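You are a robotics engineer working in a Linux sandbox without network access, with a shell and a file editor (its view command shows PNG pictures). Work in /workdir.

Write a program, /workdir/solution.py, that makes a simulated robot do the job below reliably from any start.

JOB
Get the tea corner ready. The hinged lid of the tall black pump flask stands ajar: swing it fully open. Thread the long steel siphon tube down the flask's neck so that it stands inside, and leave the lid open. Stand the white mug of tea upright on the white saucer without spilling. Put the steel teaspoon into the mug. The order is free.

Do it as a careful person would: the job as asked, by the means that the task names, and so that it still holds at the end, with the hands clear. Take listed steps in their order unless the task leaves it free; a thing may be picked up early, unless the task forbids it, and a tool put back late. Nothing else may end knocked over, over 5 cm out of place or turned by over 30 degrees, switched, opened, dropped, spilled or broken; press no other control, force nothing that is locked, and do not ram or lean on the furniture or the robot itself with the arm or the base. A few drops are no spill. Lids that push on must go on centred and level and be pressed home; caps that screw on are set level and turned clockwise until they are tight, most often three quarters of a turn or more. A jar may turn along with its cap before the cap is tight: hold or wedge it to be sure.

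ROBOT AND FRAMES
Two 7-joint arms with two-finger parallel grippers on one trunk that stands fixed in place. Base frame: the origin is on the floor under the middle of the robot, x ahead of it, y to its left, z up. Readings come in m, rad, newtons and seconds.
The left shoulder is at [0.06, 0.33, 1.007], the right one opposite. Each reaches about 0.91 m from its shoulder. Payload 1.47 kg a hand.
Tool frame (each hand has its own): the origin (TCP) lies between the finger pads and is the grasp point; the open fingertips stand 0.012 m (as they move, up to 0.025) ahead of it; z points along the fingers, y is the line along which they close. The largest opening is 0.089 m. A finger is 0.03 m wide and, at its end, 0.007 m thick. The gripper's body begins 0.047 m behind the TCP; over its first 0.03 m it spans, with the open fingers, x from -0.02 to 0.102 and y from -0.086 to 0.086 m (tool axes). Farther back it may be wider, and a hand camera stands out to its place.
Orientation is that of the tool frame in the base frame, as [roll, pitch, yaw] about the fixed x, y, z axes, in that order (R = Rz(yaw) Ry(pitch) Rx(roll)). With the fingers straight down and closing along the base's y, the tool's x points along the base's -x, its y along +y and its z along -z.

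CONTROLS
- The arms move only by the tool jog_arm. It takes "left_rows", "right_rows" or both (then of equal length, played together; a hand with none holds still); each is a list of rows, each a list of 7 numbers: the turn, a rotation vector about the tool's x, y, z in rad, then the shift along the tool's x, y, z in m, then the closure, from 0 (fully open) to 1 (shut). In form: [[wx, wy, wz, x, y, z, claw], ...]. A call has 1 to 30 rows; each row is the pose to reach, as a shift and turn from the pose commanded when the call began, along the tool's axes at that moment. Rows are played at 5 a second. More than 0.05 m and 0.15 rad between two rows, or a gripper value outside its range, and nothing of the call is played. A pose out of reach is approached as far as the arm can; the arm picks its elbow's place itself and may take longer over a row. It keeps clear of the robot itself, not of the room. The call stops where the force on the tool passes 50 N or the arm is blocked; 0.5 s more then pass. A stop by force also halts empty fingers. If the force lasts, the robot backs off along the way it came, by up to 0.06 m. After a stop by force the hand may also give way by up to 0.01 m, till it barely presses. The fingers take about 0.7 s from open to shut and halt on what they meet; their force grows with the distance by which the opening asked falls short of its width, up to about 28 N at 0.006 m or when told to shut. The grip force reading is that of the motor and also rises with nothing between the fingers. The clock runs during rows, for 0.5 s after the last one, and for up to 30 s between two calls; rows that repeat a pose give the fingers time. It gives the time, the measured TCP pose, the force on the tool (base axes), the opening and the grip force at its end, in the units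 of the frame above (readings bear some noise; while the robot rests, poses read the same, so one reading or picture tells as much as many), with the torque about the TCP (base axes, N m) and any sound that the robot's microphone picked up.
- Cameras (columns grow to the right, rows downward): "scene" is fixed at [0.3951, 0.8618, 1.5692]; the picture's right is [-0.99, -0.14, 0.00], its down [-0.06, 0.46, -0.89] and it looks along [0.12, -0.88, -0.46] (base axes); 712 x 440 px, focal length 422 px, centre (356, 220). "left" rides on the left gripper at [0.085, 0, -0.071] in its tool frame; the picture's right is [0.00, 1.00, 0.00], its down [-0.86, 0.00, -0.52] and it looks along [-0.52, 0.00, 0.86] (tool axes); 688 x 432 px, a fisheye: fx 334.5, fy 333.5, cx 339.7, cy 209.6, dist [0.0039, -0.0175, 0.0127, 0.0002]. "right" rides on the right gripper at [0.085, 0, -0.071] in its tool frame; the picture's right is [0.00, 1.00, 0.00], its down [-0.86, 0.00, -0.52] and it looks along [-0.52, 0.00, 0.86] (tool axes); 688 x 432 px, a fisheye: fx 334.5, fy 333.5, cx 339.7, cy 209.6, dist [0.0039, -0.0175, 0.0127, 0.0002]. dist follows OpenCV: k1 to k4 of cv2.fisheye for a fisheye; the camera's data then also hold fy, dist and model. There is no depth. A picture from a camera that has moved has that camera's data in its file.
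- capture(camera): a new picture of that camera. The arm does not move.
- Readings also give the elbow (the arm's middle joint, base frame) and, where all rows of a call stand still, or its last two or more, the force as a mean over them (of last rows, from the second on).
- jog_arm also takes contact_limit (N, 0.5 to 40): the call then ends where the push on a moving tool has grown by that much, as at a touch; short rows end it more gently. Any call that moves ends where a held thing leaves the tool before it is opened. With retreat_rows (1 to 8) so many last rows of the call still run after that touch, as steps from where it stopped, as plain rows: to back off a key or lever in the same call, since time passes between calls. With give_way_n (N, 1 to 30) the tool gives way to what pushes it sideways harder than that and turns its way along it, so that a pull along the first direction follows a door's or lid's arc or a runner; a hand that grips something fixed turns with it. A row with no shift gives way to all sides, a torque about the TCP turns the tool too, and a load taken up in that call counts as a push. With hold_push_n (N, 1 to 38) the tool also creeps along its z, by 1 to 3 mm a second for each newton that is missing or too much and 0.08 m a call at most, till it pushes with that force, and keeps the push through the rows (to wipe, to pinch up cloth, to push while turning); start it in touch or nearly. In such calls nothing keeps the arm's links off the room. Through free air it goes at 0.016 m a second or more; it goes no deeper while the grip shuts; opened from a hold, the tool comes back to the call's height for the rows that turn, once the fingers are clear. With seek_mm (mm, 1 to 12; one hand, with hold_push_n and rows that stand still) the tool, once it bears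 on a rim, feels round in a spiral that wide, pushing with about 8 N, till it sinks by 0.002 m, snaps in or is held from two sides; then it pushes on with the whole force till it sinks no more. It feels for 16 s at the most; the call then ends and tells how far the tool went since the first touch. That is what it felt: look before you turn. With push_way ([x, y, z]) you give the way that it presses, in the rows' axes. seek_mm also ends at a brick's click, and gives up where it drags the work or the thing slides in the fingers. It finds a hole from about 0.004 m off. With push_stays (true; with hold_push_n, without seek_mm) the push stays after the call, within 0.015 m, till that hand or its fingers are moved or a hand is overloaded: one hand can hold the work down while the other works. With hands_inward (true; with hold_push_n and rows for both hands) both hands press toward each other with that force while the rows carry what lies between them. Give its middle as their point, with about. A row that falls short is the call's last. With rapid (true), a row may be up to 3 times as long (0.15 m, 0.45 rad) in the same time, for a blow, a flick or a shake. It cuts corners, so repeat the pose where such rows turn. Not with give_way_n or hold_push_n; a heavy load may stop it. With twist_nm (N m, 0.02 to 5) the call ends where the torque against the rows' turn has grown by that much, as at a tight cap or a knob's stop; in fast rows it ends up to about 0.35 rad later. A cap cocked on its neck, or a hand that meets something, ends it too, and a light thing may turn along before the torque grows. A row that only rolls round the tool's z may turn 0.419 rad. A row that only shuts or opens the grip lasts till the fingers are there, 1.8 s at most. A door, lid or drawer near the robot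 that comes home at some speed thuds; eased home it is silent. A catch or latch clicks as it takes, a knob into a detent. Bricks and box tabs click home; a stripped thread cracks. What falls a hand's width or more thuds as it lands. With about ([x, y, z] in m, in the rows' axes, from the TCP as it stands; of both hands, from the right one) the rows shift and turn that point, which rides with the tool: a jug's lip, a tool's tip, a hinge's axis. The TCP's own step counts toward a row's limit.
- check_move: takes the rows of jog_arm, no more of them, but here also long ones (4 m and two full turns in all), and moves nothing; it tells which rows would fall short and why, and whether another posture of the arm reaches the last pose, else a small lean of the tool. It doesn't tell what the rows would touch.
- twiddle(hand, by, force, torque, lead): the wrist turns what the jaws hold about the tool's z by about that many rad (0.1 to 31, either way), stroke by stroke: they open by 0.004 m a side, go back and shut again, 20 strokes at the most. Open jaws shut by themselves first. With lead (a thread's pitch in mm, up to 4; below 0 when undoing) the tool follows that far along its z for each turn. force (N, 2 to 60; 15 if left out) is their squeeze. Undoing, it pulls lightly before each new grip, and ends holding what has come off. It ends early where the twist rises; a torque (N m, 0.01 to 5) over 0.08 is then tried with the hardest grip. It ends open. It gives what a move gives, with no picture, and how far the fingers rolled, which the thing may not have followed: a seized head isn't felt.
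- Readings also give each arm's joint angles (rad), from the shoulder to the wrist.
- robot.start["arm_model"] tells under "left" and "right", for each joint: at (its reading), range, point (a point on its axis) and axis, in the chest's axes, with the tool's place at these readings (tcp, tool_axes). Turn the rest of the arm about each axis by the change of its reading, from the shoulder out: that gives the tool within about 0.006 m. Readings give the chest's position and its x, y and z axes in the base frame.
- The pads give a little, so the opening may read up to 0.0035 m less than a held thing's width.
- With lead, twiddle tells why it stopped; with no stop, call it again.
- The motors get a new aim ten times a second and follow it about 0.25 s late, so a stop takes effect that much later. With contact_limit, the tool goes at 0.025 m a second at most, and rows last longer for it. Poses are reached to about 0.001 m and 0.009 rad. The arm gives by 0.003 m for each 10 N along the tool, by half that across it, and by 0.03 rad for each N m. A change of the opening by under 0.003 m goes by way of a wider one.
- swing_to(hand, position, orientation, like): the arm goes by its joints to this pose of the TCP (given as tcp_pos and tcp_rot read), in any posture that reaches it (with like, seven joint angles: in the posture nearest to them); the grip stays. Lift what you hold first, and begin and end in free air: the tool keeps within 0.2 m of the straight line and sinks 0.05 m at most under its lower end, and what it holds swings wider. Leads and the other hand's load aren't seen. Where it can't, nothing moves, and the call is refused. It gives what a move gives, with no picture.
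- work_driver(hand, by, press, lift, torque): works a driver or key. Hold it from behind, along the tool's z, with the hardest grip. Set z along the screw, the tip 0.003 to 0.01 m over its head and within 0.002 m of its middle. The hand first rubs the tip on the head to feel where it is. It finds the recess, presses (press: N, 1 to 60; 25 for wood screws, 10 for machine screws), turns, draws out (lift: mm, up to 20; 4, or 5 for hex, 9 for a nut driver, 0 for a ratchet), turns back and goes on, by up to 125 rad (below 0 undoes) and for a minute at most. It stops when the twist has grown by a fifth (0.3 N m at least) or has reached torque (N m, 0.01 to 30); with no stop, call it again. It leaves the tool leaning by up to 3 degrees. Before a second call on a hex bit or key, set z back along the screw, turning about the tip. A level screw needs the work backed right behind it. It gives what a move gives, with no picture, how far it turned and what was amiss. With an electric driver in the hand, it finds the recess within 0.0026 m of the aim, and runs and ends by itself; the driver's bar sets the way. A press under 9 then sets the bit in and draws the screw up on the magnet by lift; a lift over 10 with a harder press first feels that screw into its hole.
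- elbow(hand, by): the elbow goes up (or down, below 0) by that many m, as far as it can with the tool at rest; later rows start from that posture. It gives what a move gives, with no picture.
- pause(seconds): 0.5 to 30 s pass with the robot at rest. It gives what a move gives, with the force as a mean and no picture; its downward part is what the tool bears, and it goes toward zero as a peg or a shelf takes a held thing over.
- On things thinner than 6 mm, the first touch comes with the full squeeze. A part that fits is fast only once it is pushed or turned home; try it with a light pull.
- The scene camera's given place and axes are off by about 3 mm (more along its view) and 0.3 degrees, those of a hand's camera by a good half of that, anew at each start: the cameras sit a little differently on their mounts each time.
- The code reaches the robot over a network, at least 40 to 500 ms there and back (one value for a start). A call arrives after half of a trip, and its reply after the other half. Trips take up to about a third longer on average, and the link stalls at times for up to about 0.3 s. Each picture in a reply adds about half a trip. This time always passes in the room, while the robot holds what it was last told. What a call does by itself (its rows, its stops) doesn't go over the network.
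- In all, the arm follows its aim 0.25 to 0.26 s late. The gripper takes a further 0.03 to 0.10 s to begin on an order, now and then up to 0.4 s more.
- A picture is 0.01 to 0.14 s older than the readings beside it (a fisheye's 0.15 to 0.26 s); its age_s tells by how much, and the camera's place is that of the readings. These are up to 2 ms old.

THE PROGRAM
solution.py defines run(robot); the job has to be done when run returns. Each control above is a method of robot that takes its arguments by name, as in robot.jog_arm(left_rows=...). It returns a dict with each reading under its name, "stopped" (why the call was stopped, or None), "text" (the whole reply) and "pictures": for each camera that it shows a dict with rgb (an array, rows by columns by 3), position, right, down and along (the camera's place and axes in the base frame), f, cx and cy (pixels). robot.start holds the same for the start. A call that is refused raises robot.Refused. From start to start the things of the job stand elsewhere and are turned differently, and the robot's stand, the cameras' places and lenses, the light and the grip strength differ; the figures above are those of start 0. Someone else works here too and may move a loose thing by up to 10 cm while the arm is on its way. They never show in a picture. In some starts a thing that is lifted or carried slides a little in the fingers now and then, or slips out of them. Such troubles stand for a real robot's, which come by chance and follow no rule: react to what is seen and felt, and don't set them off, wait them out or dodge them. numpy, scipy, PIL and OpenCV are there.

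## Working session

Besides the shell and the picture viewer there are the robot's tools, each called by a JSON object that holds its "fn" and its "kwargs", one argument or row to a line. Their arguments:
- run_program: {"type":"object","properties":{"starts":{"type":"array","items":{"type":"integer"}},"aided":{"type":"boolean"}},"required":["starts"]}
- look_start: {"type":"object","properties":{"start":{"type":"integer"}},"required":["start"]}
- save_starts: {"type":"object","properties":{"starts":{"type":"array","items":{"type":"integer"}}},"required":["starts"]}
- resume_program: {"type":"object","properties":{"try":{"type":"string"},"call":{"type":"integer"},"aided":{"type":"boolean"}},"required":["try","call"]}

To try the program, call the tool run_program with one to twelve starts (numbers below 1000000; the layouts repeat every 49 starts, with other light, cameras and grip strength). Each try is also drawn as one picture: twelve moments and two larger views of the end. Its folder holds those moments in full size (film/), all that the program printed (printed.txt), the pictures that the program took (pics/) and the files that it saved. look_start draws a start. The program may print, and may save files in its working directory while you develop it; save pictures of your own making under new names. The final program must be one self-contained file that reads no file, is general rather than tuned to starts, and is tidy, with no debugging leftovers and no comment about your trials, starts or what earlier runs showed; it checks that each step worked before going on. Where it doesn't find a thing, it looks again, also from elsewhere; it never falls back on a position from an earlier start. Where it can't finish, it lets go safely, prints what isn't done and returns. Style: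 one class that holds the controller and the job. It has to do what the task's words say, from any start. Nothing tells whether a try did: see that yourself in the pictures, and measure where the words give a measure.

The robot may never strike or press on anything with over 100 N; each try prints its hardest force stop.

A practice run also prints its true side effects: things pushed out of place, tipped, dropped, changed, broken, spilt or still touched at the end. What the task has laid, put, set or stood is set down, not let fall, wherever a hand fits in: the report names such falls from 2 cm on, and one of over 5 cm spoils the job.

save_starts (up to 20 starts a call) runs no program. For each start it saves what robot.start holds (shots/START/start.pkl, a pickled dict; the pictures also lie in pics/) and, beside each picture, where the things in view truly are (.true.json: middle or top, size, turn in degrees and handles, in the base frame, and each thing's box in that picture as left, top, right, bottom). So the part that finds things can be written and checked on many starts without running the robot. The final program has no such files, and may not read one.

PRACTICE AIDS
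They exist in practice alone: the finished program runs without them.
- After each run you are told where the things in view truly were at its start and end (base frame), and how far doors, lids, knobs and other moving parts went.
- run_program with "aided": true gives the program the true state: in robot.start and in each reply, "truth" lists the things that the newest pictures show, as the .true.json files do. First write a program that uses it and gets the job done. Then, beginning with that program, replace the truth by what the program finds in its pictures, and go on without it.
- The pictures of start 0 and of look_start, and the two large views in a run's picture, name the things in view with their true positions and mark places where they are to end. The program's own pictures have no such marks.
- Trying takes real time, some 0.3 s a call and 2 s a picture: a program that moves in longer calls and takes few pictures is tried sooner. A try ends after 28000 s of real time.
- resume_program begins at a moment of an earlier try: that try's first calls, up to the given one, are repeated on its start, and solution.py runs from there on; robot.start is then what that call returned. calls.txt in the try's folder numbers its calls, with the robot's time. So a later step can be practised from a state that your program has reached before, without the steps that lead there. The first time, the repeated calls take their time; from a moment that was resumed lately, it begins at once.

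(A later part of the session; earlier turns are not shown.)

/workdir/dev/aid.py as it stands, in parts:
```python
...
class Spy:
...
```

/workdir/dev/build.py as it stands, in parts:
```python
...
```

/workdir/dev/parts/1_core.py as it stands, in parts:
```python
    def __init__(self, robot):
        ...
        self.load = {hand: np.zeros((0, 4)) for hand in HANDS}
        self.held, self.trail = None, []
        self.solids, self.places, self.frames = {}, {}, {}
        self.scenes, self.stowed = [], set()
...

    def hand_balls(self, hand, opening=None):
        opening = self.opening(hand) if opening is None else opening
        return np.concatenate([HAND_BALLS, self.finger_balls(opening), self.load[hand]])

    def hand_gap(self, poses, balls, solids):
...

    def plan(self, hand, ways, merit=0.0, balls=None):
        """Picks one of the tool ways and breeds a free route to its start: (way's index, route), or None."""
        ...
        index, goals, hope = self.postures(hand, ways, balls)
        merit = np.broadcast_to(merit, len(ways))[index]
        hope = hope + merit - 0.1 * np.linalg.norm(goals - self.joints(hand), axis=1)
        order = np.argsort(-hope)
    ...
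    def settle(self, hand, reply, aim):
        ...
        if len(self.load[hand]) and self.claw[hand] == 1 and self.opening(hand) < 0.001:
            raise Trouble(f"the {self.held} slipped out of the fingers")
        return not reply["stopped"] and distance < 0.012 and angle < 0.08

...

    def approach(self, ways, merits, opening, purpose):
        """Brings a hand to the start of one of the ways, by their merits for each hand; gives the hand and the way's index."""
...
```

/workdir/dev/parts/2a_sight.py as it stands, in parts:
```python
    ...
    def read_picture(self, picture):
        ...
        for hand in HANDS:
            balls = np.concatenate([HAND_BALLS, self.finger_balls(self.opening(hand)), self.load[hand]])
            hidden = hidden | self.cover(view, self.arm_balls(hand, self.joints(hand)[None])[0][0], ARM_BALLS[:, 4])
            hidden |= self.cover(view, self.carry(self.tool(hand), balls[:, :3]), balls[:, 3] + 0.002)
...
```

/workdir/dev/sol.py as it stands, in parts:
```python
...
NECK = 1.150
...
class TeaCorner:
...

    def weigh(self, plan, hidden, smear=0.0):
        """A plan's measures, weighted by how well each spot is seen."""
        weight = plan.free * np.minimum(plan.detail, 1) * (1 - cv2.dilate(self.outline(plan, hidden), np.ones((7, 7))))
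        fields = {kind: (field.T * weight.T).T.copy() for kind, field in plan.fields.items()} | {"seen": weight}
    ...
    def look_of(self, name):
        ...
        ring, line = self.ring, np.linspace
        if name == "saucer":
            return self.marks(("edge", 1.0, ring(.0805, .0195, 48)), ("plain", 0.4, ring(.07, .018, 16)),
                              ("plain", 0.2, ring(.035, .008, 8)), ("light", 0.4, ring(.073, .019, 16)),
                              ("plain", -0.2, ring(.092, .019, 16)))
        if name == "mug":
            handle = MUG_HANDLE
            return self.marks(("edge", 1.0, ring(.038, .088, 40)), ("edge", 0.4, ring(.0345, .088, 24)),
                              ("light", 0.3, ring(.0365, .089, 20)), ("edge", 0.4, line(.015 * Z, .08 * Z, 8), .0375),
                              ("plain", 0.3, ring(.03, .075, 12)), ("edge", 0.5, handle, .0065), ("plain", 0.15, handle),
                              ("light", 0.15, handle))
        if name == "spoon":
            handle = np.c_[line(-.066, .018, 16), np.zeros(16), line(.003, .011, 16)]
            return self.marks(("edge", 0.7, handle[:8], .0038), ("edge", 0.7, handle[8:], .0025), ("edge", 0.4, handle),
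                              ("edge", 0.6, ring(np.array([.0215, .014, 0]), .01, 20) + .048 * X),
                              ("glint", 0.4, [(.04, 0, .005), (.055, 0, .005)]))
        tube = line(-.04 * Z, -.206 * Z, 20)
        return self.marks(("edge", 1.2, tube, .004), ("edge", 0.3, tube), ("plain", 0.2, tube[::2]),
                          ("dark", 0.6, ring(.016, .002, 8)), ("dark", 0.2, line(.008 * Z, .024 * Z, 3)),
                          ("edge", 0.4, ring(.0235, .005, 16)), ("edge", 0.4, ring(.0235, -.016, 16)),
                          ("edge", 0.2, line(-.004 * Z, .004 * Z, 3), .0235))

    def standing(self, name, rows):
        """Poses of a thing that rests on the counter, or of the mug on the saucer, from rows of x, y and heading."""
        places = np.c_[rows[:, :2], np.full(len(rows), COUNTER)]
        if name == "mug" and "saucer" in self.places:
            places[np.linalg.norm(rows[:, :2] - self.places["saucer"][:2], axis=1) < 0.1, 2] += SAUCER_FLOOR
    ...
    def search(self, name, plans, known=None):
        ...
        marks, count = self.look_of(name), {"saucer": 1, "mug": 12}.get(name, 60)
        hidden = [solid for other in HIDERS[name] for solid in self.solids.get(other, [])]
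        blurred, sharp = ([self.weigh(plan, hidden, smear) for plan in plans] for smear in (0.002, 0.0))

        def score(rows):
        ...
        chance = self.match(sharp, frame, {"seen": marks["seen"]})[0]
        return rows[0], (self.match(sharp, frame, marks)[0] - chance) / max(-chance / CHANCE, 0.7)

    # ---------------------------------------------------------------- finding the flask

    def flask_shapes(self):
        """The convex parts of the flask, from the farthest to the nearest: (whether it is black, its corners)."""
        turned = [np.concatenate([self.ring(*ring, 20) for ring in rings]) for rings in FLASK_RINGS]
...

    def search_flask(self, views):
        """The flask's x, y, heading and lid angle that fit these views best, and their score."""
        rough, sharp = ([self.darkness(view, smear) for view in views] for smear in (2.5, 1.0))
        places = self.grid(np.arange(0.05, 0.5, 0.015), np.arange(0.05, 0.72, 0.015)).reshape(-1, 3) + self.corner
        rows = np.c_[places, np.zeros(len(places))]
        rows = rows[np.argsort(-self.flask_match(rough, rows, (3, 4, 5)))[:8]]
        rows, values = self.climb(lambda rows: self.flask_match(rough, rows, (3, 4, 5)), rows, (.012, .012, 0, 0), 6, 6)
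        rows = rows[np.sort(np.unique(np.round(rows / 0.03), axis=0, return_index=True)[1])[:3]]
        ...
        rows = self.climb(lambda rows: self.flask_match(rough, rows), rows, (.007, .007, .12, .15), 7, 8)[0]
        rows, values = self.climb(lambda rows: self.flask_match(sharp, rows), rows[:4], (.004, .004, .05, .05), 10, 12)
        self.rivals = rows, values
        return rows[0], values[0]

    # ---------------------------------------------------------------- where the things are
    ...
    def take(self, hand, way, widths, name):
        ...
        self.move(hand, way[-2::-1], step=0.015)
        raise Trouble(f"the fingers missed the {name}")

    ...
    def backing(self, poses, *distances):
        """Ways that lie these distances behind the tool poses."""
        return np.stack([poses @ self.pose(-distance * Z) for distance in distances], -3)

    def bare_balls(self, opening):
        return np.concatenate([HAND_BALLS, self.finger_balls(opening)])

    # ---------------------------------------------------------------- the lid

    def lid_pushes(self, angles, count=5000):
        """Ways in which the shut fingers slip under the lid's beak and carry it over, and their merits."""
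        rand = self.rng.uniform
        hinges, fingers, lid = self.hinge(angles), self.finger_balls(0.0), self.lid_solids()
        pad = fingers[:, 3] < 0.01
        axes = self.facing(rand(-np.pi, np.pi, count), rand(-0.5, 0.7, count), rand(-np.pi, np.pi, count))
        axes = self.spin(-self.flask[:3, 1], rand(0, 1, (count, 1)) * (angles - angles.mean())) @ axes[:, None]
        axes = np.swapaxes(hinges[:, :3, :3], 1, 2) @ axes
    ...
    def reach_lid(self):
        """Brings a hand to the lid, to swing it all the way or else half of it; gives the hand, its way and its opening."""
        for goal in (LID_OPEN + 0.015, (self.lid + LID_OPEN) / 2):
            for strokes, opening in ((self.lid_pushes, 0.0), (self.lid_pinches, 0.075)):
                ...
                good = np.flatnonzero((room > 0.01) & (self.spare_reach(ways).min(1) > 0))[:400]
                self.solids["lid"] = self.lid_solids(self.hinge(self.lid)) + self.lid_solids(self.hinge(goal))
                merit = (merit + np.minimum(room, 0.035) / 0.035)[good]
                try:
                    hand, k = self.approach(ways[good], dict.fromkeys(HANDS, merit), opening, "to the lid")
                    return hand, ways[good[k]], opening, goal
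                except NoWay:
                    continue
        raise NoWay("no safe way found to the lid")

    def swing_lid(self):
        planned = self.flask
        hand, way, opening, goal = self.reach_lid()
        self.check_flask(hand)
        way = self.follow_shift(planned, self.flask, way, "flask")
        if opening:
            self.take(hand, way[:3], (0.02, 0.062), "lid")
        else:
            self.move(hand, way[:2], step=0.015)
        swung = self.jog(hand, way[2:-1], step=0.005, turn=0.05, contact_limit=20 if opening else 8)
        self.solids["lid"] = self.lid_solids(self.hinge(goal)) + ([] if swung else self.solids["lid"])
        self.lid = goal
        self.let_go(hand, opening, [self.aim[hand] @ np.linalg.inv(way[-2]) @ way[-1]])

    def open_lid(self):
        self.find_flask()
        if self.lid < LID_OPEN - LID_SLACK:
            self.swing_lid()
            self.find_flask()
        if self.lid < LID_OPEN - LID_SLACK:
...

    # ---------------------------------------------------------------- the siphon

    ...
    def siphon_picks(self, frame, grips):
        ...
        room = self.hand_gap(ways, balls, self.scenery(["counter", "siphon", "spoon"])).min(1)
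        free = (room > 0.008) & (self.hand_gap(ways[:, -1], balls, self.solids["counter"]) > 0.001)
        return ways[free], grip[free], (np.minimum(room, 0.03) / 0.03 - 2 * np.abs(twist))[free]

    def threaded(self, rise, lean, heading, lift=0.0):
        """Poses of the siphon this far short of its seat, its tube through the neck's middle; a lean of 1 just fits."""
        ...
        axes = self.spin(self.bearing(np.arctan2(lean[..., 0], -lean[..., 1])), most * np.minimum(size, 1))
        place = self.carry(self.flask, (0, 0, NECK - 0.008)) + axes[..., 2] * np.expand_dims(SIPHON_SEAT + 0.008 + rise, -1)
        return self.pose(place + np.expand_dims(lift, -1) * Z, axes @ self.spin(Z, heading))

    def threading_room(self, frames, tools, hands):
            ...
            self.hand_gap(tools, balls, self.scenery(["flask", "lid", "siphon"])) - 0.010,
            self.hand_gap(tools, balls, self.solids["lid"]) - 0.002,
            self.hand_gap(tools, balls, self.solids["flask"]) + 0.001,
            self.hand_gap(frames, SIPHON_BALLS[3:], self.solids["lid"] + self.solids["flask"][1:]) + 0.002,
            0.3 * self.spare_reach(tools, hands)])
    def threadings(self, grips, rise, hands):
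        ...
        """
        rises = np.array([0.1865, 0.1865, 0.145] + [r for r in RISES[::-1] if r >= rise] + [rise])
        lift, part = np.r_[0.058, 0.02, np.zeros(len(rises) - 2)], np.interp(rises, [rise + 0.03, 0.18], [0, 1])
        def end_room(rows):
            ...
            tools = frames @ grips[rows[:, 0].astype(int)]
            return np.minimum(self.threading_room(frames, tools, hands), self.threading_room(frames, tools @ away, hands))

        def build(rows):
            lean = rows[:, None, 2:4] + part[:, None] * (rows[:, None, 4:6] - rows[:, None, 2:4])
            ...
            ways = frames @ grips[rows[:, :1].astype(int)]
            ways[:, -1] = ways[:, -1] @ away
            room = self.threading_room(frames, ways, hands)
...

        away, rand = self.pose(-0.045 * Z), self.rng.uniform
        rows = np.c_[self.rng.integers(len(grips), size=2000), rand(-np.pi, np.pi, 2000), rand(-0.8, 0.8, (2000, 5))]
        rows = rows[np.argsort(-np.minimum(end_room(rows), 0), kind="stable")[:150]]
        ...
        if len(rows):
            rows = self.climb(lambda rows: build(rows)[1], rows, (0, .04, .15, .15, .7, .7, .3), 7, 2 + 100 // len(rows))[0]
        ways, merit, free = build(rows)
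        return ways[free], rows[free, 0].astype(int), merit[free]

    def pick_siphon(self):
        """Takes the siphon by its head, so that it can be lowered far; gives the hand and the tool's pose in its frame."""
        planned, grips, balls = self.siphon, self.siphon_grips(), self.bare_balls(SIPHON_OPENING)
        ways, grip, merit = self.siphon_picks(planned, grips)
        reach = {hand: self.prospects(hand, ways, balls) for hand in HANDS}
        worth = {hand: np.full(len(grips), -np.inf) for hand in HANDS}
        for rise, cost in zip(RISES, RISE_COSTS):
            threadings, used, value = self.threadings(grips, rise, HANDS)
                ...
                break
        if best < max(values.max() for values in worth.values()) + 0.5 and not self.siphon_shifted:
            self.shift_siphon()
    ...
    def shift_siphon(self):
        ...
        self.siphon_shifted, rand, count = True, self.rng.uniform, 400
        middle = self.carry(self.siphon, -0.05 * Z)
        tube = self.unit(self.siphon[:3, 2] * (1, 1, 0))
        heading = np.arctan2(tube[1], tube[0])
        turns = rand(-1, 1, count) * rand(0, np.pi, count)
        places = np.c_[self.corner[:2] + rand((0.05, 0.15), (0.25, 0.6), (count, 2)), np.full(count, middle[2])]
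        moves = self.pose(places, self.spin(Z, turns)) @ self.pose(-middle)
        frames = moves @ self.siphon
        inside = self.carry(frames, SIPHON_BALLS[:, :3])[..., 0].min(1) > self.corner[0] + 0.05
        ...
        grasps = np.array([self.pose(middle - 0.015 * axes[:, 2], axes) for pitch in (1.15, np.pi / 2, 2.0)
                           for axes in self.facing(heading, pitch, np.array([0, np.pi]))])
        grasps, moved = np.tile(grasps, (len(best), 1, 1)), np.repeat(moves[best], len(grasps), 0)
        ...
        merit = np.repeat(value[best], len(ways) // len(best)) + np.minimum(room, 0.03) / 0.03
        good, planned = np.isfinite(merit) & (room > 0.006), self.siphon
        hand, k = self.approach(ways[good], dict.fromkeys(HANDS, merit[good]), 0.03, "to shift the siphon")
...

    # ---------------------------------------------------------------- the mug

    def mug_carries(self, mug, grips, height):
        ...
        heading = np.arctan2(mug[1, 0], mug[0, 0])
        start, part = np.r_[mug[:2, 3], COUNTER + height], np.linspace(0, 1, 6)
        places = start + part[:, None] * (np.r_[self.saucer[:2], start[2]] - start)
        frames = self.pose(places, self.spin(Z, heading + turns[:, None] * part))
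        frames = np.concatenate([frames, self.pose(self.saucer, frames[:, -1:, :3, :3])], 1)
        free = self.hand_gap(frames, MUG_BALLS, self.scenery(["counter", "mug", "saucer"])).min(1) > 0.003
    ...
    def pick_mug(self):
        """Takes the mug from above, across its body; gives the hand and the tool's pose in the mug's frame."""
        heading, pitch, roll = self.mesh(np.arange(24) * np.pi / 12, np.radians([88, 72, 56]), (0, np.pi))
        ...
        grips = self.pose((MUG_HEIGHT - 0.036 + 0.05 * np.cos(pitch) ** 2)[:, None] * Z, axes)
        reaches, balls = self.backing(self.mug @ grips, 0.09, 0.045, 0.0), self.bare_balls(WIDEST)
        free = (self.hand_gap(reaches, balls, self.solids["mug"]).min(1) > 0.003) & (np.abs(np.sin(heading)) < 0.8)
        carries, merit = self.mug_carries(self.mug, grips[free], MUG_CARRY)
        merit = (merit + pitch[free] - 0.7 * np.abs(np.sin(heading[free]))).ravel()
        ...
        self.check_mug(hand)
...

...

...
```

```bash
cd /workdir; python3 - <<'E'
p='/workdir/dev/parts/1_core.py'
s=open(p).read()
s=s.replace('''        self.held, self.trail = None, []
''','''        self.held, self.grip, self.trail = None, np.eye(4), []
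''')
s=s.replace('''            raise Trouble(f"the {self.held} slipped out of the fingers")
''','''            raise Trouble(f"the {self.release(hand)} slipped out of the fingers")
''')
a=s.index('    def approach(')
s=s[:a]+'''    def bring(self, hand, ways, merit, purpose, balls=None):
        """Brings this hand to the start of one of the ways; gives the way's index."""
        found = self.plan(hand, ways, merit, balls)
        if not found:
            raise NoWay(f"no safe way found {purpose}")
        self.travel(hand, found[1])
        return found[0]

    def approach(self, ways, merits, opening, purpose):
        """Brings either hand to the start of one of the ways, by their merits for each; gives the hand and the way's index."""
        balls = self.bare_balls(opening)
        worth = {hand: np.max(merits[hand] + self.prospects(hand, ways, balls), initial=-np.inf) - 0.3 * self.resting[hand]
                 for hand in HANDS}
        for hand in sorted(HANDS, key=worth.get, reverse=True):
            if np.isfinite(worth[hand]):
                self.rest(self.other(hand))
                if opening < self.opening(hand):
                    self.set_fingers(hand, opening)
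                usable = np.flatnonzero(np.isfinite(merits[hand]))
                with suppress(NoWay):
                    k = self.bring(hand, ways[usable], merits[hand][usable], purpose, balls)
                    self.set_fingers(hand, opening)
                    return hand, usable[k]
        raise NoWay(f"no safe way found {purpose}")

    def rest(self, hand):
        """Parks a hand on its own side, off the counter."""
        if self.resting[hand]:
            return
        rand, side = self.rng.uniform, 1 if hand == "left" else -1
        places = rand((0.05, 0.3, 1.05), (0.32, 0.65, 1.3), (200, 3)) * (1, side, 1)
        poses = self.pose(places, self.facing(rand(-np.pi, np.pi, 200), rand(1.2, np.pi / 2, 200)))
        poses = poses[self.hand_gap(poses, self.hand_balls(hand), self.scenery()) > 0.04]
        with suppress(NoWay):
            self.bring(hand, poses[:, None], 8 * np.minimum(self.corner[0] - 0.12 - poses[:, 0, 3], 0), "to rest")
            self.resting[hand] = True
'''
s=s.replace('''    def hand_balls(self, hand, opening=None):
        opening = self.opening(hand) if opening is None else opening
        return np.concatenate([HAND_BALLS, self.finger_balls(opening), self.load[hand]])
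''','''    def bare_balls(self, opening):
        return np.concatenate([HAND_BALLS, self.finger_balls(opening)])

    def hand_balls(self, hand):
        return np.concatenate([self.bare_balls(self.opening(hand)), self.load[hand]])
''')
s=s.replace("def plan(self, hand, ways, merit=0.0, balls=None):","def plan(self, hand, ways, merit, balls):")
s=s.replace("        merit = np.broadcast_to(merit, len(ways))[index]\n","        merit = merit[index]\n")
open(p,'w').write(s)

p='/workdir/dev/parts/2a_sight.py'
s=open(p).read()
s=s.replace("            balls = np.concatenate([HAND_BALLS, self.finger_balls(self.opening(hand)), self.load[hand]])\n","            balls = self.hand_balls(hand)\n")
open(p,'w').write(s)

p='/workdir/dev/parts/2b_things.py'
s=open(p).read()
a=s.index('        if name == "saucer":\n            return self.marks'); b=s.index('    def standing')
s=s[:a]+'''        if name == "saucer":
            return self.marks(("edge", 1.2, ring(.0805, .0195, 48)), ("plain", 0.25, ring(.07, .018, 16)),
                              ("light", 0.15, ring(.073, .019, 16)), ("light", -0.2, ring(.087, .019, 16)))
        if name == "mug":
            return self.marks(("edge", 0.65, ring(.038, .088, 40)), ("edge", 0.1, ring(.0345, .088, 24)),
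                              ("light", 0.1, ring(.0365, .089, 20)), ("edge", 0.45, MUG_HANDLE, .006),
                              ("light", 0.05, MUG_HANDLE), ("dark", 0.1, ring(.015, .045, 6)),
                              ("edge", 0.2, ring(.037, .004, 20)))
        if name == "spoon":
            along = line(-.066, .018, 16)
            handle = np.c_[along, 0 * along, np.interp(along, (-.068, -.045, 0, .02), (.001, .002, .01, .012))]
            bowl = ring(np.array([.022, .014, 0]), .008, 20)
            return self.marks(("edge", 0.15, handle[:8], .0038), ("edge", 0.2, handle[8:], .0025),
                              ("edge", 0.45, bowl + .047 * X), ("light", 0.15, handle), ("edge", -0.2, handle, .009),
                              ("dark", 0.25, np.r_[handle[::2] + .006 * Y, handle[::2] - .006 * Y]),
                              ("dark", 0.25, bowl[::2] * (1.25, 1.25, 1) + .047 * X),
                              ("edge", -0.15, line(-.11 * X, -.078 * X, 6), .003),
                              ("glint", 0.06, [(.04, 0, .005), (.055, 0, .005)]),
                              ("glint", -0.4, bowl[::2] * (2.2, 2.2, 1) + .047 * X))
        tube = line(-.04 * Z, -.206 * Z, 20)
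        return self.marks(("edge", 0.8, tube, .004), ("plain", 0.1, tube[::2]), ("dark", 0.25, ring(.016, .002, 8)),
                          ("dark", 0.1, line(.008 * Z, .024 * Z, 3)), ("edge", 0.2, ring(.0235, .005, 16)),
                          ("edge", 0.2, ring(.0235, -.016, 16)), ("edge", 0.15, line(-.004 * Z, .004 * Z, 3), .0235))

'''+s[b:]
s=s.replace('''        return rows[0], (self.match(sharp, frame, marks)[0] - chance) / max(-chance / CHANCE, 0.7)
''','''        return rows[0], (self.match(sharp, frame, marks)[0] - chance) / max(-chance / CHANCE, 0.7)

    def in_sight(self, name, plan):
        """How much of a thing a plan would show at its noted place."""
        return -self.match([self.weigh(plan, name)], self.frames[name][None], {"seen": self.look_of(name)["seen"]})[0] / CHANCE
''')
s=s.replace('''    def weigh(self, plan, hidden, smear=0.0):
        """A plan's measures, weighted by how well each spot is seen."""
''','''    def weigh(self, plan, name, smear=0.0):
        """A plan's measures, weighted by how well this thing would be seen at each spot."""
        hidden = [solid for other in HIDERS.get(name, ()) for solid in self.solids.get(other, [])]
''')
s=s.replace('''        hidden = [solid for other in HIDERS[name] for solid in self.solids.get(other, [])]
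        blurred, sharp = ([self.weigh(plan, hidden, smear) for plan in plans] for smear in (0.002, 0.0))
''','''        blurred, sharp = ([self.weigh(plan, name, smear) for plan in plans] for smear in (0.002, 0.0))
''')
open(p,'w').write(s)

p='/workdir/dev/parts/2c_flask.py'
s=open(p).read()
s=s.replace('DARK[0]','0.5').replace('DARK[1]','20')
s=s.replace('''    def search_flask(self, views):
        """The flask's x, y, heading and lid angle that fit these views best, and their score."""
        rough, sharp = ([self.darkness(view, smear) for view in views] for smear in (2.5, 1.0))
''','''    def search_flask(self, views, finest):
        """The flask's x, y, heading and lid angle that fit the views, last of all the finest, and a score: over 1 if it is there."""
        rough, sharp = [self.darkness(view, 2.5) for view in views], [self.darkness(view, 1.0) for view in finest]
''')
s=s.replace('''        rows, values = self.climb(lambda rows: self.flask_match(sharp, rows), rows[:4], (.004, .004, .05, .05), 10, 12)
        self.rivals = rows, values
        return rows[0], values[0]
''','''        rows = np.r_[rows[:3], np.c_[rows[:2, :3], [LID_OPEN] * 2]]
        rows, values = self.climb(lambda rows: self.flask_match(sharp, rows), rows, (.004, .004, .05, .05), 10, 12)
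        return rows[0], values[0] / sum(view.f / np.linalg.norm(view.position - (*rows[0, :2], 1.1)) for view in finest)
''')
s=s.replace("rows, values = self.climb(lambda rows: self.flask_match(rough, rows, (3, 4, 5)), rows, (.012, .012, 0, 0), 6, 6)","rows = self.climb(lambda rows: self.flask_match(rough, rows, (3, 4, 5)), rows, (.012, .012, 0, 0), 6, 6)[0]")
open(p,'w').write(s)
E
cat > dev/parts/2d_track.py <<'E'

    # ---------------------------------------------------------------- keeping track of the things

    def hinge(self, angle):
        return self.frames["flask"] @ self.pose(HINGE, self.spin(-Y, angle))

    def note_flask(self, row):
        frame = self.frames["flask"] = self.pose(row[:3] * (1, 1, 0), self.spin(Z, row[2]))
        self.lid = row[3]
        self.solids["flask"] = self.build(FLASK, frame) + [self.post(0, 0, 0.068, 1.14, 1.176, frame, bore=0.059)]
        self.solids["lid"] = self.build(LID, self.hinge(self.lid))

    def note(self, name, row):
        self.places[name], self.frames[name] = row, self.standing(name, row[None])[0]
        self.solids[name] = self.build(SHAPES[name], self.frames[name])

    def watch(self):
        self.scenes.append(self.capture("scene"))
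        return self.scenes[-1]

    def look_over(self, spot):
        points = self.corner + (*spot, COUNTER + 0.02) + self.grid(np.linspace(-.13, .13, 3), np.linspace(-.17, .17, 3))
        return self.from_above(self.look(points.reshape(-1, 3), ["unseen", *SHAPES], (0.3, 0.38), (1.0, np.pi / 2)))

    def look_at(self, name, row, plans=()):
        points = self.carry(self.standing(name, row[None])[0], self.look_of(name)["seen"][:, :3])
        own, nearest = ["unseen", name] + ["saucer"] * (name == "mug"), 0.24 if name == "siphon" else 0.2
        return self.from_above(self.look(points, own, (nearest, nearest + 0.07), (1.1, np.pi / 2),
                                         [plan.position for plan in plans]))

    def find_flask(self):
        """Looks at the flask, best from a side, until it is seen as it was expected."""
        views = []
        for _ in range(4):
            flask, lid = self.frames["flask"], self.lid
            points = np.r_[self.carry(flask, [(0, 0, 1.05), (.13, 0, 1.15), (0, 0, 1.17), (-.1, 0, 1.1)]),
                           self.carry(self.hinge(lid), [(.19, 0, 0), (.07, 0, .04)])]
            avoid = [*self.carry(flask, [(.3, 0, 1.3), (-.3, 0, 1.3)]), *(view.position for view in views)]
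            scene = self.watch()
            views = views[-1:] + [self.look(points, ["flask", "lid", "siphon", "unseen"], (0.3, 0.42), (0, 0.8), avoid)]
            row, score = self.search_flask([scene, *views], views)
            if score > 1:
                self.note_flask(row)
                distance, angle = self.apart(flask, self.frames["flask"])
                if distance < 0.012 and angle < 0.12 and abs(self.lid - lid) < LID_SLACK:
                    return
        raise Trouble("the flask cannot be made out")

    def find(self, name):
        """Looks for a thing where it was last seen, then all over the counter, and notes its place."""
        self.watch()
        best, place = LIKELY, None
        for spot in [None] * (name in self.places) + SPOTS:
            with suppress(NoWay):
                row, likeness = self.search(name, [self.look_over(spot)]) if spot else (self.places[name], SURE)
                plans = []
                while likeness > LIKELY and len(plans) < 2:
                    aimed = row
                    plans.append(self.look_at(name, aimed, plans))
                    row, likeness = self.search(name, plans)
                    if likeness > SURE and np.linalg.norm(row[:2] - aimed[:2]) < 0.04:
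                        return self.note(name, row)
                if likeness > best:
                    best, place = likeness, row
        if place is None:
            raise Lost(f"the {name} is nowhere to be seen")
        return self.note(name, place)

    def confirm(self, name):
        """Makes sure that the scene camera shows no change where a thing stands."""
        earlier, view = self.scenes[::-1], self.watch()
        area = self.outline(view, self.solids[name]) > 0
        for before in earlier:
            both = area & (view.free * before.free > 0)
            if both.sum() > 0.3 * area.sum():
                if np.corrcoef(view.slope[both].ravel(), before.slope[both].ravel())[0, 1] < 0.4:
                    raise Trouble(f"the {name} has been moved")
                return

    def check(self, name, hand):
        """Looks at a thing that the hand has come close to, and betters its place."""
        if name == "flask":
            return self.confirm(name)
        known, plan = self.places[name], self.from_above(self.capture(hand))
        row, likeness = self.search(name, [plan], known)
        if likeness > LIKELY:
            same_mug = name == "mug" and np.linalg.norm(row[:2] - known[:2]) < 0.015
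            return self.note(name, np.r_[row[:2], known[2]] if same_mug else row)
        if self.in_sight(name, plan) > 0.7:
            raise Trouble(f"the {name} is no longer where it was")

    def follow_shift(self, name, planned, way):
        """The way moved along with a thing that is close to where the way was planned for."""
        distance, angle = self.apart(planned, self.frames[name])
        if distance > 0.015 or angle > 0.2:
            raise Trouble(f"the {name} has been moved")
        return self.frames[name] @ np.linalg.inv(planned) @ way
E
cat > dev/parts/3a_take.py <<'E'

    # ---------------------------------------------------------------- taking and letting go

    def backing(self, poses, *distances):
        """Ways that lie these distances behind the tool poses."""
        return np.stack([poses @ self.pose(-distance * Z) for distance in distances], -3)

    def take(self, hand, name, way, widths):
        """Feels along the way with an eye on the thing and shuts the fingers; backs out unless they hold such a width."""
        opening, planned, passed = WIDEST * (1 - self.claw[hand]), self.frames[name], []
        try:
            for pose in way[1:]:
                passed.insert(0, self.aim[hand])
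                self.check(name, hand)
                if self.ease(hand, [self.follow_shift(name, planned, pose)], 4, step=0.004) > 0.007:
                    raise Trouble(f"something is in the way to the {name}")
            self.set_fingers(hand, 0.0)
            if not widths[0] < self.opening(hand) < widths[1]:
                raise Trouble(f"the fingers missed the {name}")
        except Trouble:
            self.set_fingers(hand, opening)
            self.jog(hand, passed, step=0.015)
            raise

    def hold(self, hand, name, frame, balls):
        """Notes that a thing with this pose now rides in the hand."""
        self.held, self.grip, self.trail = name, np.linalg.inv(frame) @ self.aim[hand], [self.aim[hand]]
        self.load[hand] = np.c_[self.carry(np.linalg.inv(self.grip), balls[:, :3]), balls[:, 3]]
        del self.solids[name]

    def release(self, hand):
        """Notes that the held thing now rests under the hand; gives its name."""
        name, frame = self.held, self.aim[hand] @ np.linalg.inv(self.grip)
        ahead = frame[:, 2 if name == "siphon" else 0]
        self.note(name, np.array([frame[0, 3], frame[1, 3], np.arctan2(ahead[1], ahead[0])]))
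        self.held, self.load[hand] = None, np.zeros((0, 4))
        return name

    def let_go(self, hand, opening, way):
        """Opens the fingers and backs off as in the way's last step, a little higher if the hand catches."""
        self.set_fingers(hand, opening)
        self.scenes = []
        if self.held:
            self.release(hand)
        away = self.aim[hand] @ np.linalg.inv(way[-2]) @ way[-1]
        if self.ease(hand, [away], 3) > 0.01:
            self.ease(hand, self.shifted([self.aim[hand], away], 0.012 * Z), 3)

    def put_back(self, hand):
        """Carries the held thing back the way it came and sets it down."""
        floor = self.trail[0][2, 3]
        self.jog(hand, [self.aim[hand]] + [pose for pose in self.trail[::-1] if pose[2, 3] > floor + 0.015])
        self.ease(hand, [self.shifted(self.aim[hand], (floor - 0.003 - self.aim[hand][2, 3]) * Z)], 3, step=0.003)
        self.let_go(hand, self.opening(hand) + 0.016, self.backing(self.aim[hand], 0.0, 0.06))
E
python3 - <<'E'
s=open('/workdir/dev/old/parts_ctx4/3_job.py').read()
s='\n'+s[s.index('    # ---------------------------------------------------------------- the lid'):]
def cut(a,b,new):
    global s
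    i=s.index(a); j=s.index(b,i) if b else len(s); s=s[:i]+new+s[j:]
def rep(a,b):
    global s
    assert a in s,a
    s=s.replace(a,b)
rep('self.lid_solids()','self.build(LID)')
rep('self.lid_solids(self.hinge(self.lid)) + self.lid_solids(self.hinge(goal))','self.build(LID, self.hinge(self.lid)) + self.build(LID, self.hinge(goal))')
rep('-self.flask[:3, 1]','-self.frames["flask"][:3, 1]')
rep('LID_OPEN + 0.015','LID_OPEN + 0.025')
rep('''                try:
                    hand, k = self.approach(ways[good], dict.fromkeys(HANDS, merit), opening, "to the lid")
                    return hand, ways[good[k]], opening, goal
                except NoWay:
                    continue
''','''                with suppress(NoWay):
                    hand, k = self.approach(ways[good], dict.fromkeys(HANDS, merit), opening, "to the lid")
                    return hand, ways[good[k]], opening, goal
''')
cut('    def swing_lid','    # ---------------------------------------------------------------- the siphon','''    def swing_lid(self):
        hand, way, opening, goal = self.reach_lid()
        if opening:
            self.take(hand, "flask", way[:3], (0.02, 0.062))
        else:
            self.confirm("flask")
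            if self.ease(hand, way[1:2], 3) > 0.007:
                self.move(hand, way[:1])
                raise Trouble("something is in the way to the lid")
        if self.ease(hand, way[2:-1], 20 if opening else 8) < 0.015:
            self.lid = min(goal, LID_OPEN)
            self.solids["lid"] = self.build(LID, self.hinge(goal))
        self.let_go(hand, opening, way)

    def lid_is_open(self):
        self.find_flask()
        return self.lid > LID_OPEN - LID_SLACK

''')
rep('''        free = (room > 0.008) & (self.hand_gap(ways[:, -1], balls, self.solids["counter"]) > 0.001)
        return ways[free], grip[free], (np.minimum(room, 0.03) / 0.03 - 2 * np.abs(twist))[free]
''','''        free = (room > 0.008) & (self.hand_gap(ways[:, -1], balls, self.solids["counter"]) > 0.001)
        on_spoon = self.hand_gap(ways[:, -1], balls, self.solids.get("spoon", [])) < 0.002
        return ways[free], grip[free], (np.minimum(room, 0.03) / 0.03 - 2 * np.abs(twist) - on_spoon)[free]
''')
rep('''        place = self.carry(self.flask, (0, 0, NECK - 0.008)) + axes[..., 2] * np.expand_dims(SIPHON_SEAT + 0.008 + rise, -1)
''','''        place = self.carry(self.frames["flask"], (NECK - 0.008) * Z)
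        place = place + axes[..., 2] * np.expand_dims(SIPHON_SEAT + 0.008 + rise, -1)
''')
rep('''            self.hand_gap(tools, balls, self.solids["lid"]) - 0.002,
            self.hand_gap(tools, balls, self.solids["flask"]) + 0.001,
''','''            self.hand_gap(tools, balls, self.solids["flask"] + self.solids["lid"]) - 0.003,
''')
rep('[r for r in RISES[::-1] if r >= rise]','[r for r in reversed(RISES) if r >= rise]')
rep('''        away, rand = self.pose(-0.045 * Z), self.rng.uniform
''','''        def away(tools):
            return self.shifted(tools @ self.pose(-0.045 * Z), 0.008 * Z)

        rand = self.rng.uniform
''')
rep('self.threading_room(frames, tools @ away, hands)','self.threading_room(frames, away(tools), hands)')
rep('ways[:, -1] = ways[:, -1] @ away','ways[:, -1] = away(ways[:, -1])')
rep('def build(rows)','def lay_out(rows)'); rep('lambda rows: build(rows)[1]','lambda rows: lay_out(rows)[1]'); rep('= build(rows)','= lay_out(rows)')
rep('''    def pick_siphon(self):
        """Takes the siphon by its head, so that it can be lowered far; gives the hand and the tool's pose in its frame."""
        planned, grips, balls = self.siphon, self.siphon_grips(), self.bare_balls(SIPHON_OPENING)
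        ways, grip, merit = self.siphon_picks(planned, grips)
''','''    def pick_siphon(self, may_shift):
        """Takes the siphon by its head, in a grip with which it can be lowered far; gives the hand."""
        self.find("siphon")
        grips, balls = self.siphon_grips(), self.bare_balls(SIPHON_OPENING)
        ways, grip, merit = self.siphon_picks(self.frames["siphon"], grips)
''')
rep('zip(RISES, RISE_COSTS)','RISES.items()')
cut('        if best < max(values.max()','        middle = self.carry(self.siphon','''        if may_shift and best < max(values.max() for values in worth.values()) + 0.5:
            with suppress(NoWay):
                self.shift_siphon()
            return self.pick_siphon(False)
        hand, k = self.approach(ways, {hand: worth[hand][grip] + merit for hand in HANDS}, SIPHON_OPENING, "to the siphon")
        self.take(hand, "siphon", ways[k], (0.038, 0.052))
        self.hold(hand, "siphon", self.frames["siphon"], SIPHON_BALLS)
        self.move(hand, [self.shifted(self.aim[hand], 0.02 * Z), self.shifted(ways[k, 0], 0.01 * Z)], step=0.012)
        return hand

    def shift_siphon(self):
        """Takes the siphon by its tube and lays it where a hand can get at its head."""
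        siphon, rand, count = self.frames["siphon"], self.rng.uniform, 400
''')
rep('self.carry(self.siphon, -0.05 * Z)','self.carry(siphon, -0.05 * Z)')
rep('''        tube = self.unit(self.siphon[:3, 2] * (1, 1, 0))
        heading = np.arctan2(tube[1], tube[0])
''','')
rep('self.facing(heading, pitch, np.array([0, np.pi]))','self.facing(self.places["siphon"][2], pitch, np.array([0, np.pi]))')
rep('moves @ self.siphon','moves @ siphon')
cut('        good, planned = np.isfinite(merit)','    # ---------------------------------------------------------------- the mug','''        good = np.isfinite(merit) & (room > 0.006)
        hand, k = self.approach(ways[good], dict.fromkeys(HANDS, merit[good]), 0.03, "to shift the siphon")
        way = ways[good][k]
        self.take(hand, "siphon", way[:3], (0.003, 0.012))
        self.hold(hand, "siphon", self.frames["siphon"], SIPHON_BALLS)
        self.move(hand, way[3:5], step=0.012, turn=0.06)
        self.ease(hand, way[5:6], 3, step=0.004)
        self.let_go(hand, 0.03, way)

    def reach_neck(self, hand):
        """Brings the siphon's tip over the neck; gives the tool's way down."""
        for rise in RISES:
            ways, _, merit = self.threadings(self.grip[None], rise, [hand])
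            with suppress(NoWay):
                return ways[self.bring(hand, ways, merit, "to the neck", self.bare_balls(SIPHON_WIDTH))]
        raise NoWay("no safe way found into the flask's neck")

    def thread_siphon(self):
        hand = self.pick_siphon(True)
        self.watch()
        way = self.reach_neck(hand)
        self.confirm("flask")
        if self.ease(hand, way[1:-1], 3) > 0.04:
            raise Trouble("the tube did not go down the neck")
        self.let_go(hand, SIPHON_WIDTH + 0.008, way)
        self.solids["siphon"] = [self.post(0, 0, 0.045, NECK, NECK + 0.08, self.frames["flask"])]
        self.stowed.add("siphon")

    def neck_is_covered(self):
        """Whether the siphon's black head hides the bright steel of the neck, from one of two sides."""
        neck, places = self.carry(self.frames["flask"], NECK * Z), []
        disc = neck + np.concatenate([self.ring(radius, 0, 48) for radius in (.004, .01, .015, .019, .022)])
        for _ in range(2):
            view = self.look(disc[::12] + 0.012 * Z, ["siphon"], (0.18, 0.3), (0.7, 1.3), places)
            shades = self.sample(view.shade, self.project(view, disc[(disc - neck) @ (neck - view.position) > 0]))
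            if np.percentile(shades, 97) < np.median(view.shade[view.free > 0]) - 0.1:
                return True
            places.append(view.position)
        return False

    def siphon_is_in(self):
        self.find_flask()
        return "siphon" in self.stowed and self.neck_is_covered()

''')
rep('''        start, part = np.r_[mug[:2, 3], COUNTER + height], np.linspace(0, 1, 6)
        places = start + part[:, None] * (np.r_[self.saucer[:2], start[2]] - start)
''','''        start, end = np.r_[mug[:2, 3], COUNTER + height], np.r_[self.places["saucer"][:2], COUNTER + height]
        places, part = np.linspace(start, end, 6), np.linspace(0, 1, 6)
''')
rep('self.pose(self.saucer, frames[:, -1:, :3, :3])','self.shifted(frames[:, -1:], (SAUCER_FLOOR - height) * Z)')
rep('''gives the hand and the tool's pose in the mug's frame."""''','''gives the hand."""''')
rep('self.backing(self.mug @ grips,','self.backing(self.frames["mug"] @ grips,')
rep('self.mug_carries(self.mug, grips[free]','self.mug_carries(self.frames["mug"], grips[free]')
rep('merit, planned = merit + np.minimum(room, 0.03) / 0.03, self.mug','merit = merit + np.minimum(room, 0.03) / 0.03')
cut('        self.check_mug(hand)\n        self.take','    # ---------------------------------------------------------------- the spoon','''        self.take(hand, "mug", ways[good[k], :3], (0.066, 0.083))
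        self.hold(hand, "mug", self.frames["mug"], MUG_BALLS)
        return hand

    def mug_way(self, hand, height):
        """The best way to carry the held mug low and level to the saucer, set it down and back away."""
        for extra in (0.0, 0.02, 0.06):
            ways, merit = self.mug_carries(self.aim[hand] @ np.linalg.inv(self.grip), self.grip[None], height + extra)
            ways, merit, balls = ways[:, 0], merit[:, 0], self.bare_balls(WIDEST)
            along, good = self.follow(hand, np.tile(self.joints(hand), (len(ways), 1)), ways)
            worth, safe = self.rate(hand, along, balls)
            good &= safe & (self.hand_gap(ways, balls, self.scenery()).min(1) > 0.005)
            if good.any():
                return ways[np.argmax(np.where(good, worth + merit, -np.inf))]
        raise NoWay("no safe way found to the saucer")

    def mug_hangs(self, hand):
        return self.now[hand + "_ft_force"][2] < -MUG_PULL

    def carry_mug(self, hand, poses):
        """Carries the mug a short stretch at a time; tells whether it still hangs in the hand at the end."""
        way = self.trace([self.aim[hand], *poses], 0.008, 0.05)
        for stretch in np.array_split(way, (len(way) + 2) // 3):
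            self.move(hand, stretch)
            if not self.mug_hangs(hand):
                return False
        return True

    def place_mug(self):
        hand, height = self.pick_mug(), MUG_CARRY
        for _ in range(4):
            way, saucer = self.mug_way(hand, height), self.frames["saucer"][:3, 3]
            if self.carry_mug(hand, way[:-2]):
                self.check("saucer", hand)
                shift = self.frames["saucer"][:3, 3] - saucer
                if np.linalg.norm(shift) < 0.015:
                    self.ease(hand, self.shifted(way[-3:-1], [shift, shift - 0.012 * Z]), 3, step=0.003)
                    if self.mug_hangs(hand):
                        break
                    return self.let_go(hand, WIDEST, way)
            elif np.linalg.norm((self.aim[hand][:3, 3] - saucer)[:2]) > SAUCER_RADIUS + MUG_RADIUS + 0.005:
                self.let_go(hand, WIDEST, way)
                raise Trouble("the mug slid down onto the counter")
            else:
                height, self.trail = height + 0.025, list(self.shifted(self.trail, 0.025 * Z))
        raise Trouble("the mug did not come down on the saucer")

    def mug_is_placed(self):
        self.find("saucer")
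        self.find("mug")
        return np.linalg.norm(self.places["mug"][:2] - self.places["saucer"][:2]) < 0.014

''')
rep('tips = self.mug[:3, 3] +','tips = self.frames["mug"][:3, 3] +')
rep('''gives the hand and the tool's pose in the spoon's frame."""
        planned, balls, (grips, grip_merit) = self.spoon, self.bare_balls(SPOON_OPENING), self.spoon_grips()
''','''gives the hand."""
        balls, (grips, grip_merit) = self.bare_balls(SPOON_OPENING), self.spoon_grips()
''')
rep('frames = planned @ pivots','frames = self.frames["spoon"] @ pivots')
cut('        self.check_spoon(hand)',None,'''        self.take(hand, "spoon", ways[k], (0.0012, 0.02))
        self.hold(hand, "spoon", self.aim[hand] @ np.linalg.inv(grips[grip[k]]), SPOON_BALLS)
        self.move(hand, [self.shifted(self.aim[hand], 0.025 * Z)], step=0.012)
        return hand

    def place_spoon(self):
        self.find("mug")
        self.find("spoon")
        hand = self.pick_spoon()
        self.watch()
        ways, _, merit = self.spoon_dips(self.grip[None])
        way = ways[self.bring(hand, ways, merit, "to the mug")]
        self.confirm("mug")
        if self.ease(hand, way[1:-1], 2.5) > 0.03:
            raise Trouble("the spoon did not go into the mug")
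        self.let_go(hand, 0.025, way)
        self.solids["spoon"] = [self.post(0, 0, 0.06, MUG_HEIGHT, 0.145, self.frames["mug"])]
        self.stowed.add("spoon")

    def stem_likeness(self, plan):
        """How like a spoon's handle, leaning out over the mug's rim, the plan looks at best."""
        stem, seen = np.linspace(-.045 * Z, .04 * Z, 24), [self.weigh(plan, None)]
        marks = {"edge": self.marks(("edge", 0.5, stem), ("edge", 1, stem, .002))["edge"]}

        def score(rows):
            heading, lean, skew = rows[:, 0], np.clip(rows[:, 1], .15, .65), np.clip(rows[:, 2], -.5, .5)
            rim = self.frames["mug"][:3, 3] + self.bearing(heading) * 0.032 + MUG_HEIGHT * Z
            return self.match(seen, self.pose(rim, self.spin(Z, heading + skew) @ self.spin(Y, lean)), marks)

        rows = np.array(self.mesh(np.arange(120) * np.pi / 60, (.25, .35, .45, .55), (-.3, 0, .3))).T
        return self.climb(score, rows[np.argsort(-score(rows))[:20]], (.04, .06, .15), 8, 10)[1][0]

    def spoon_is_in(self):
        if "spoon" not in self.stowed:
            return False
        return self.stem_likeness(self.look_at("mug", self.places["mug"])) > 0.4

    # ---------------------------------------------------------------- the job

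    def survey(self):
        """Looks over the counter, so that the hands know what to keep clear of."""
        plans = [self.look_over(spot) for spot in SPOTS[:2]]
        for name in HIDERS:
            row, likeness = self.search(name, plans)
            if likeness > LIKELY:
                self.note(name, row)
        if "mug" not in self.places:
            self.find("mug")
        del self.solids["unseen"]

    def attempt(self, is_done, act):
        """Acts until a step is seen to be done, a few times at most; tells whether it is."""
        losses = 0
        for tries_left in range(5, -1, -1):
            try:
                if is_done():
                    return True
                if tries_left:
                    act()
            except (Trouble, self.robot.Refused) as trouble:
                print(f"Trouble: {trouble}.")
                for hand in HANDS:
                    if len(self.load[hand]):
                        with suppress(Trouble):
                            self.put_back(hand)
                losses += isinstance(trouble, Lost)
                if losses == 2:
                    break
        return False

    def work(self):
        views = [self.read_picture(picture) for picture in self.now["pictures"].values()]
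        self.find_room(views)
        self.note_flask(self.search_flask(views, views)[0])
        self.attempt(lambda: "unseen" not in self.solids, self.survey)
        lid = "the flask's lid is not fully open", self.lid_is_open, self.swing_lid
        siphon = "the siphon is not seen in the flask", self.siphon_is_in, self.thread_siphon
        mug = "the mug is not seen on the saucer", self.mug_is_placed, self.place_mug
        spoon = "the spoon is not seen in the mug", self.spoon_is_in, self.place_spoon
        done = {lack: self.attempt(is_done, act) for lack, is_done, act in (lid, siphon, mug, spoon, mug, lid)}
        for hand in HANDS:
            self.attempt(lambda: self.resting[hand], lambda: self.rest(hand))
        undone = [lack for lack in done if not done[lack]]
        print("Not done: " + "; ".join(undone) + "." if undone else "The tea corner is ready.")


def run(robot):
    TeaCorner(robot).work()
''')
open('/workdir/dev/parts/3b_job.py','w').write(s)
E
rm dev/parts/3_job.py; python3 dev/build.py; cd dev; python3 -c "import sol"; python3 -m pyflakes sol.py 2>&1 | head; grep -n "self\.\(mug\|saucer\|spoon\|siphon\|flask\)\b" sol.py; ls ../runs/014_start131/pics | head -5; cat ../runs/014_start131/calls.txt | head -8
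```

```text
python3.13: No module named pyflakes
000_left.json
000_left.png
000_right.json
000_right.png
000_scene.json
1 0.1 s capture
2 5.1 s jog_arm
3 8.9 s jog_arm
4 9.1 s capture
5 13.9 s jog_arm
6 17.7 s jog_arm
7 17.9 s capture
8 18.2 s capture
```

```bash
cd /workdir; python3 - <<'E'
p='/workdir/dev/parts/2d_track.py'
s=open(p).read()
s=s.replace('''        self.solids[name] = self.build(SHAPES[name], self.frames[name])
''','''        self.solids[name] = self.build(SHAPES[name], self.frames[name])
        self.stowed.discard(name)
''')
open(p,'w').write(s)
E
cat > dev/logged.py <<'E'
"the real program with a log (log.txt) and tagged pictures (data.pkl); the truth, if given, is only logged"
from aid import *
import traceback,inspect,builtins
NAME={'mug':'mug','saucer':'saucer','spoon':'teaspoon','siphon':'flask siphon'}
def wrap(a): return (a+np.pi)%(2*np.pi)-np.pi
def true_row(name,th):
    t=th[NAME[name]]; a=np.radians(t['yaw']); x,y=t['centre'][:2]
    if name=='mug': return np.array([x-0.0195*np.cos(a),y-0.0195*np.sin(a),a])
    if name=='siphon': return np.array([x,y-0.0915,-np.pi/2])
    return np.array([x,y,a if name=='spoon' else 0])
def chain(k=2): return '<'.join([f.function for f in inspect.stack(0)[k:] if f.filename.endswith('sol.py')][:3])
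class Logged(TeaCorner):
    def setup(s): s.th={}; s.data=[]; s.f=open('log.txt','w'); s.merge(s.robot.start.get('truth')); s.t0=time.process_time()
    def say(s,*a): print('%5.0f'%s.now['time_s'],s.robot.n,*a,file=s.f,flush=True)
    def merge(s,ts):
        s.th=dict(s.th)
        for t in ts or []: s.th[t['name']]=t
    def capture(s,cam):
        r=s.robot.capture(camera=cam); s.merge(r.get('truth')); p=dict(r['pictures'][cam]); v=s.read_picture(p)
        p['png']=cv2.imencode('.png',p.pop('rgb'))[1]
        s.data.append(dict(tag=chain(),cam=cam,pic=p,th=s.th,seen=[t['name'] for t in r.get('truth') or []],now={k:v for k,v in s.now.items() if k not in('pictures','text','truth')},load=dict(s.load),
            solids=dict(s.solids),places=dict(s.places),frames=dict(s.frames),corner=s.corner,lid=s.lid,stowed=set(s.stowed),nscenes=len(s.scenes)))
        return v
    def err(s,name,row):
        if NAME[name] not in s.th: return np.round(row,3)
        e=row-true_row(name,s.th); return '[%.1f %.1f %.0f]'%(1000*e[0],1000*e[1],np.degrees(wrap(e[2])))
    def search(s,name,plans,known=None):
        row,like=TeaCorner.search(s,name,plans,known); rows,v=s.rivals; far=np.linalg.norm(rows[:,:2]-row[:2],axis=1)>0.03
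        s.say(' #%d'%(len(s.data)-1),chain(),name,len(plans),s.err(name,row),'like %.2f'%like,'gap %.2f'%(v[0]-v[far].max(initial=-9)),'' if known is None else 'vis %.2f'%s.in_sight(name,plans[0]))
        return row,like
    def search_flask(s,views,finest):
        row,sc=TeaCorner.search_flask(s,views,finest); e=row
        if 'far flask lid' in s.th: e=row-np.r_[lidframe(s.th),np.radians(s.th['far flask lid']['now'])]
        s.say(' #%d'%(len(s.data)-1),chain(),'flask',len(finest),'[%.1f %.1f %.0f %.0f]'%(1000*e[0],1000*e[1],np.degrees(wrap(e[2])),np.degrees(e[3])),'lid %.0f score %.2f'%(np.degrees(row[3]),sc)); return row,sc
    def ease(s,hand,poses,limit,step=0.005):
        r=TeaCorner.ease(s,hand,poses,limit,step)
        if s.now['stopped'] or r>0.003: s.say('  ease',chain(),hand,'short %.3f'%r,s.now[hand+'_ft_force'])
        return r
    def hold(s,hand,name,frame,balls): s.say('  hold',hand,name,s.opening(hand)); TeaCorner.hold(s,hand,name,frame,balls)
    def reach_neck(s,hand):
        w=TeaCorner.reach_neck(s,hand); s.say('  rise',list(RISES)[11-len(w)]); return w
    def reach_lid(s):
        r=TeaCorner.reach_lid(s); s.say('  lid',r[0],r[2],'%.0f'%np.degrees(r[3])); return r
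    def neck_is_covered(s):
        r=TeaCorner.neck_is_covered(s); s.say(' #%d'%(len(s.data)-1),'covered',r); return r
    def stem_likeness(s,*a):
        r=TeaCorner.stem_likeness(s,*a); s.say(' #%d'%(len(s.data)-1),'stem %.2f'%r); return r
    def attempt(s,is_done,act):
        r=TeaCorner.attempt(s,is_done,act); s.say('==',act.__name__,r); return r
def run(robot):
    import sol
    n=which(robot); r=Spy(robot,False); r.pics=type('N',(),{'append':lambda s,x:0})(); c=Logged(r); c.setup(); t0=time.time()
    sol.print=lambda *a: (c.say('!!',*a),builtins.print(*a))
    try: c.work()
    except Exception as e: c.say(traceback.format_exc()); print(traceback.format_exc()[-600:])
    c.say('real %.0fs cpu %.0fs'%(time.time()-t0,time.process_time()-c.t0))
    pickle.dump(dict(n=n,data=c.data,log=r.log,start={k:v for k,v in robot.start.items() if k!='pictures'}),open('data.pkl','wb'))
E
python3 dev/build.py; cat solution.py; printf 'import sys\nsys.path.insert(0, "/workdir/dev")\nfrom logged import run\n' > solution.py
```

```text
import sys
sys.path.insert(0,'/workdir/dev')
from collect import run
```

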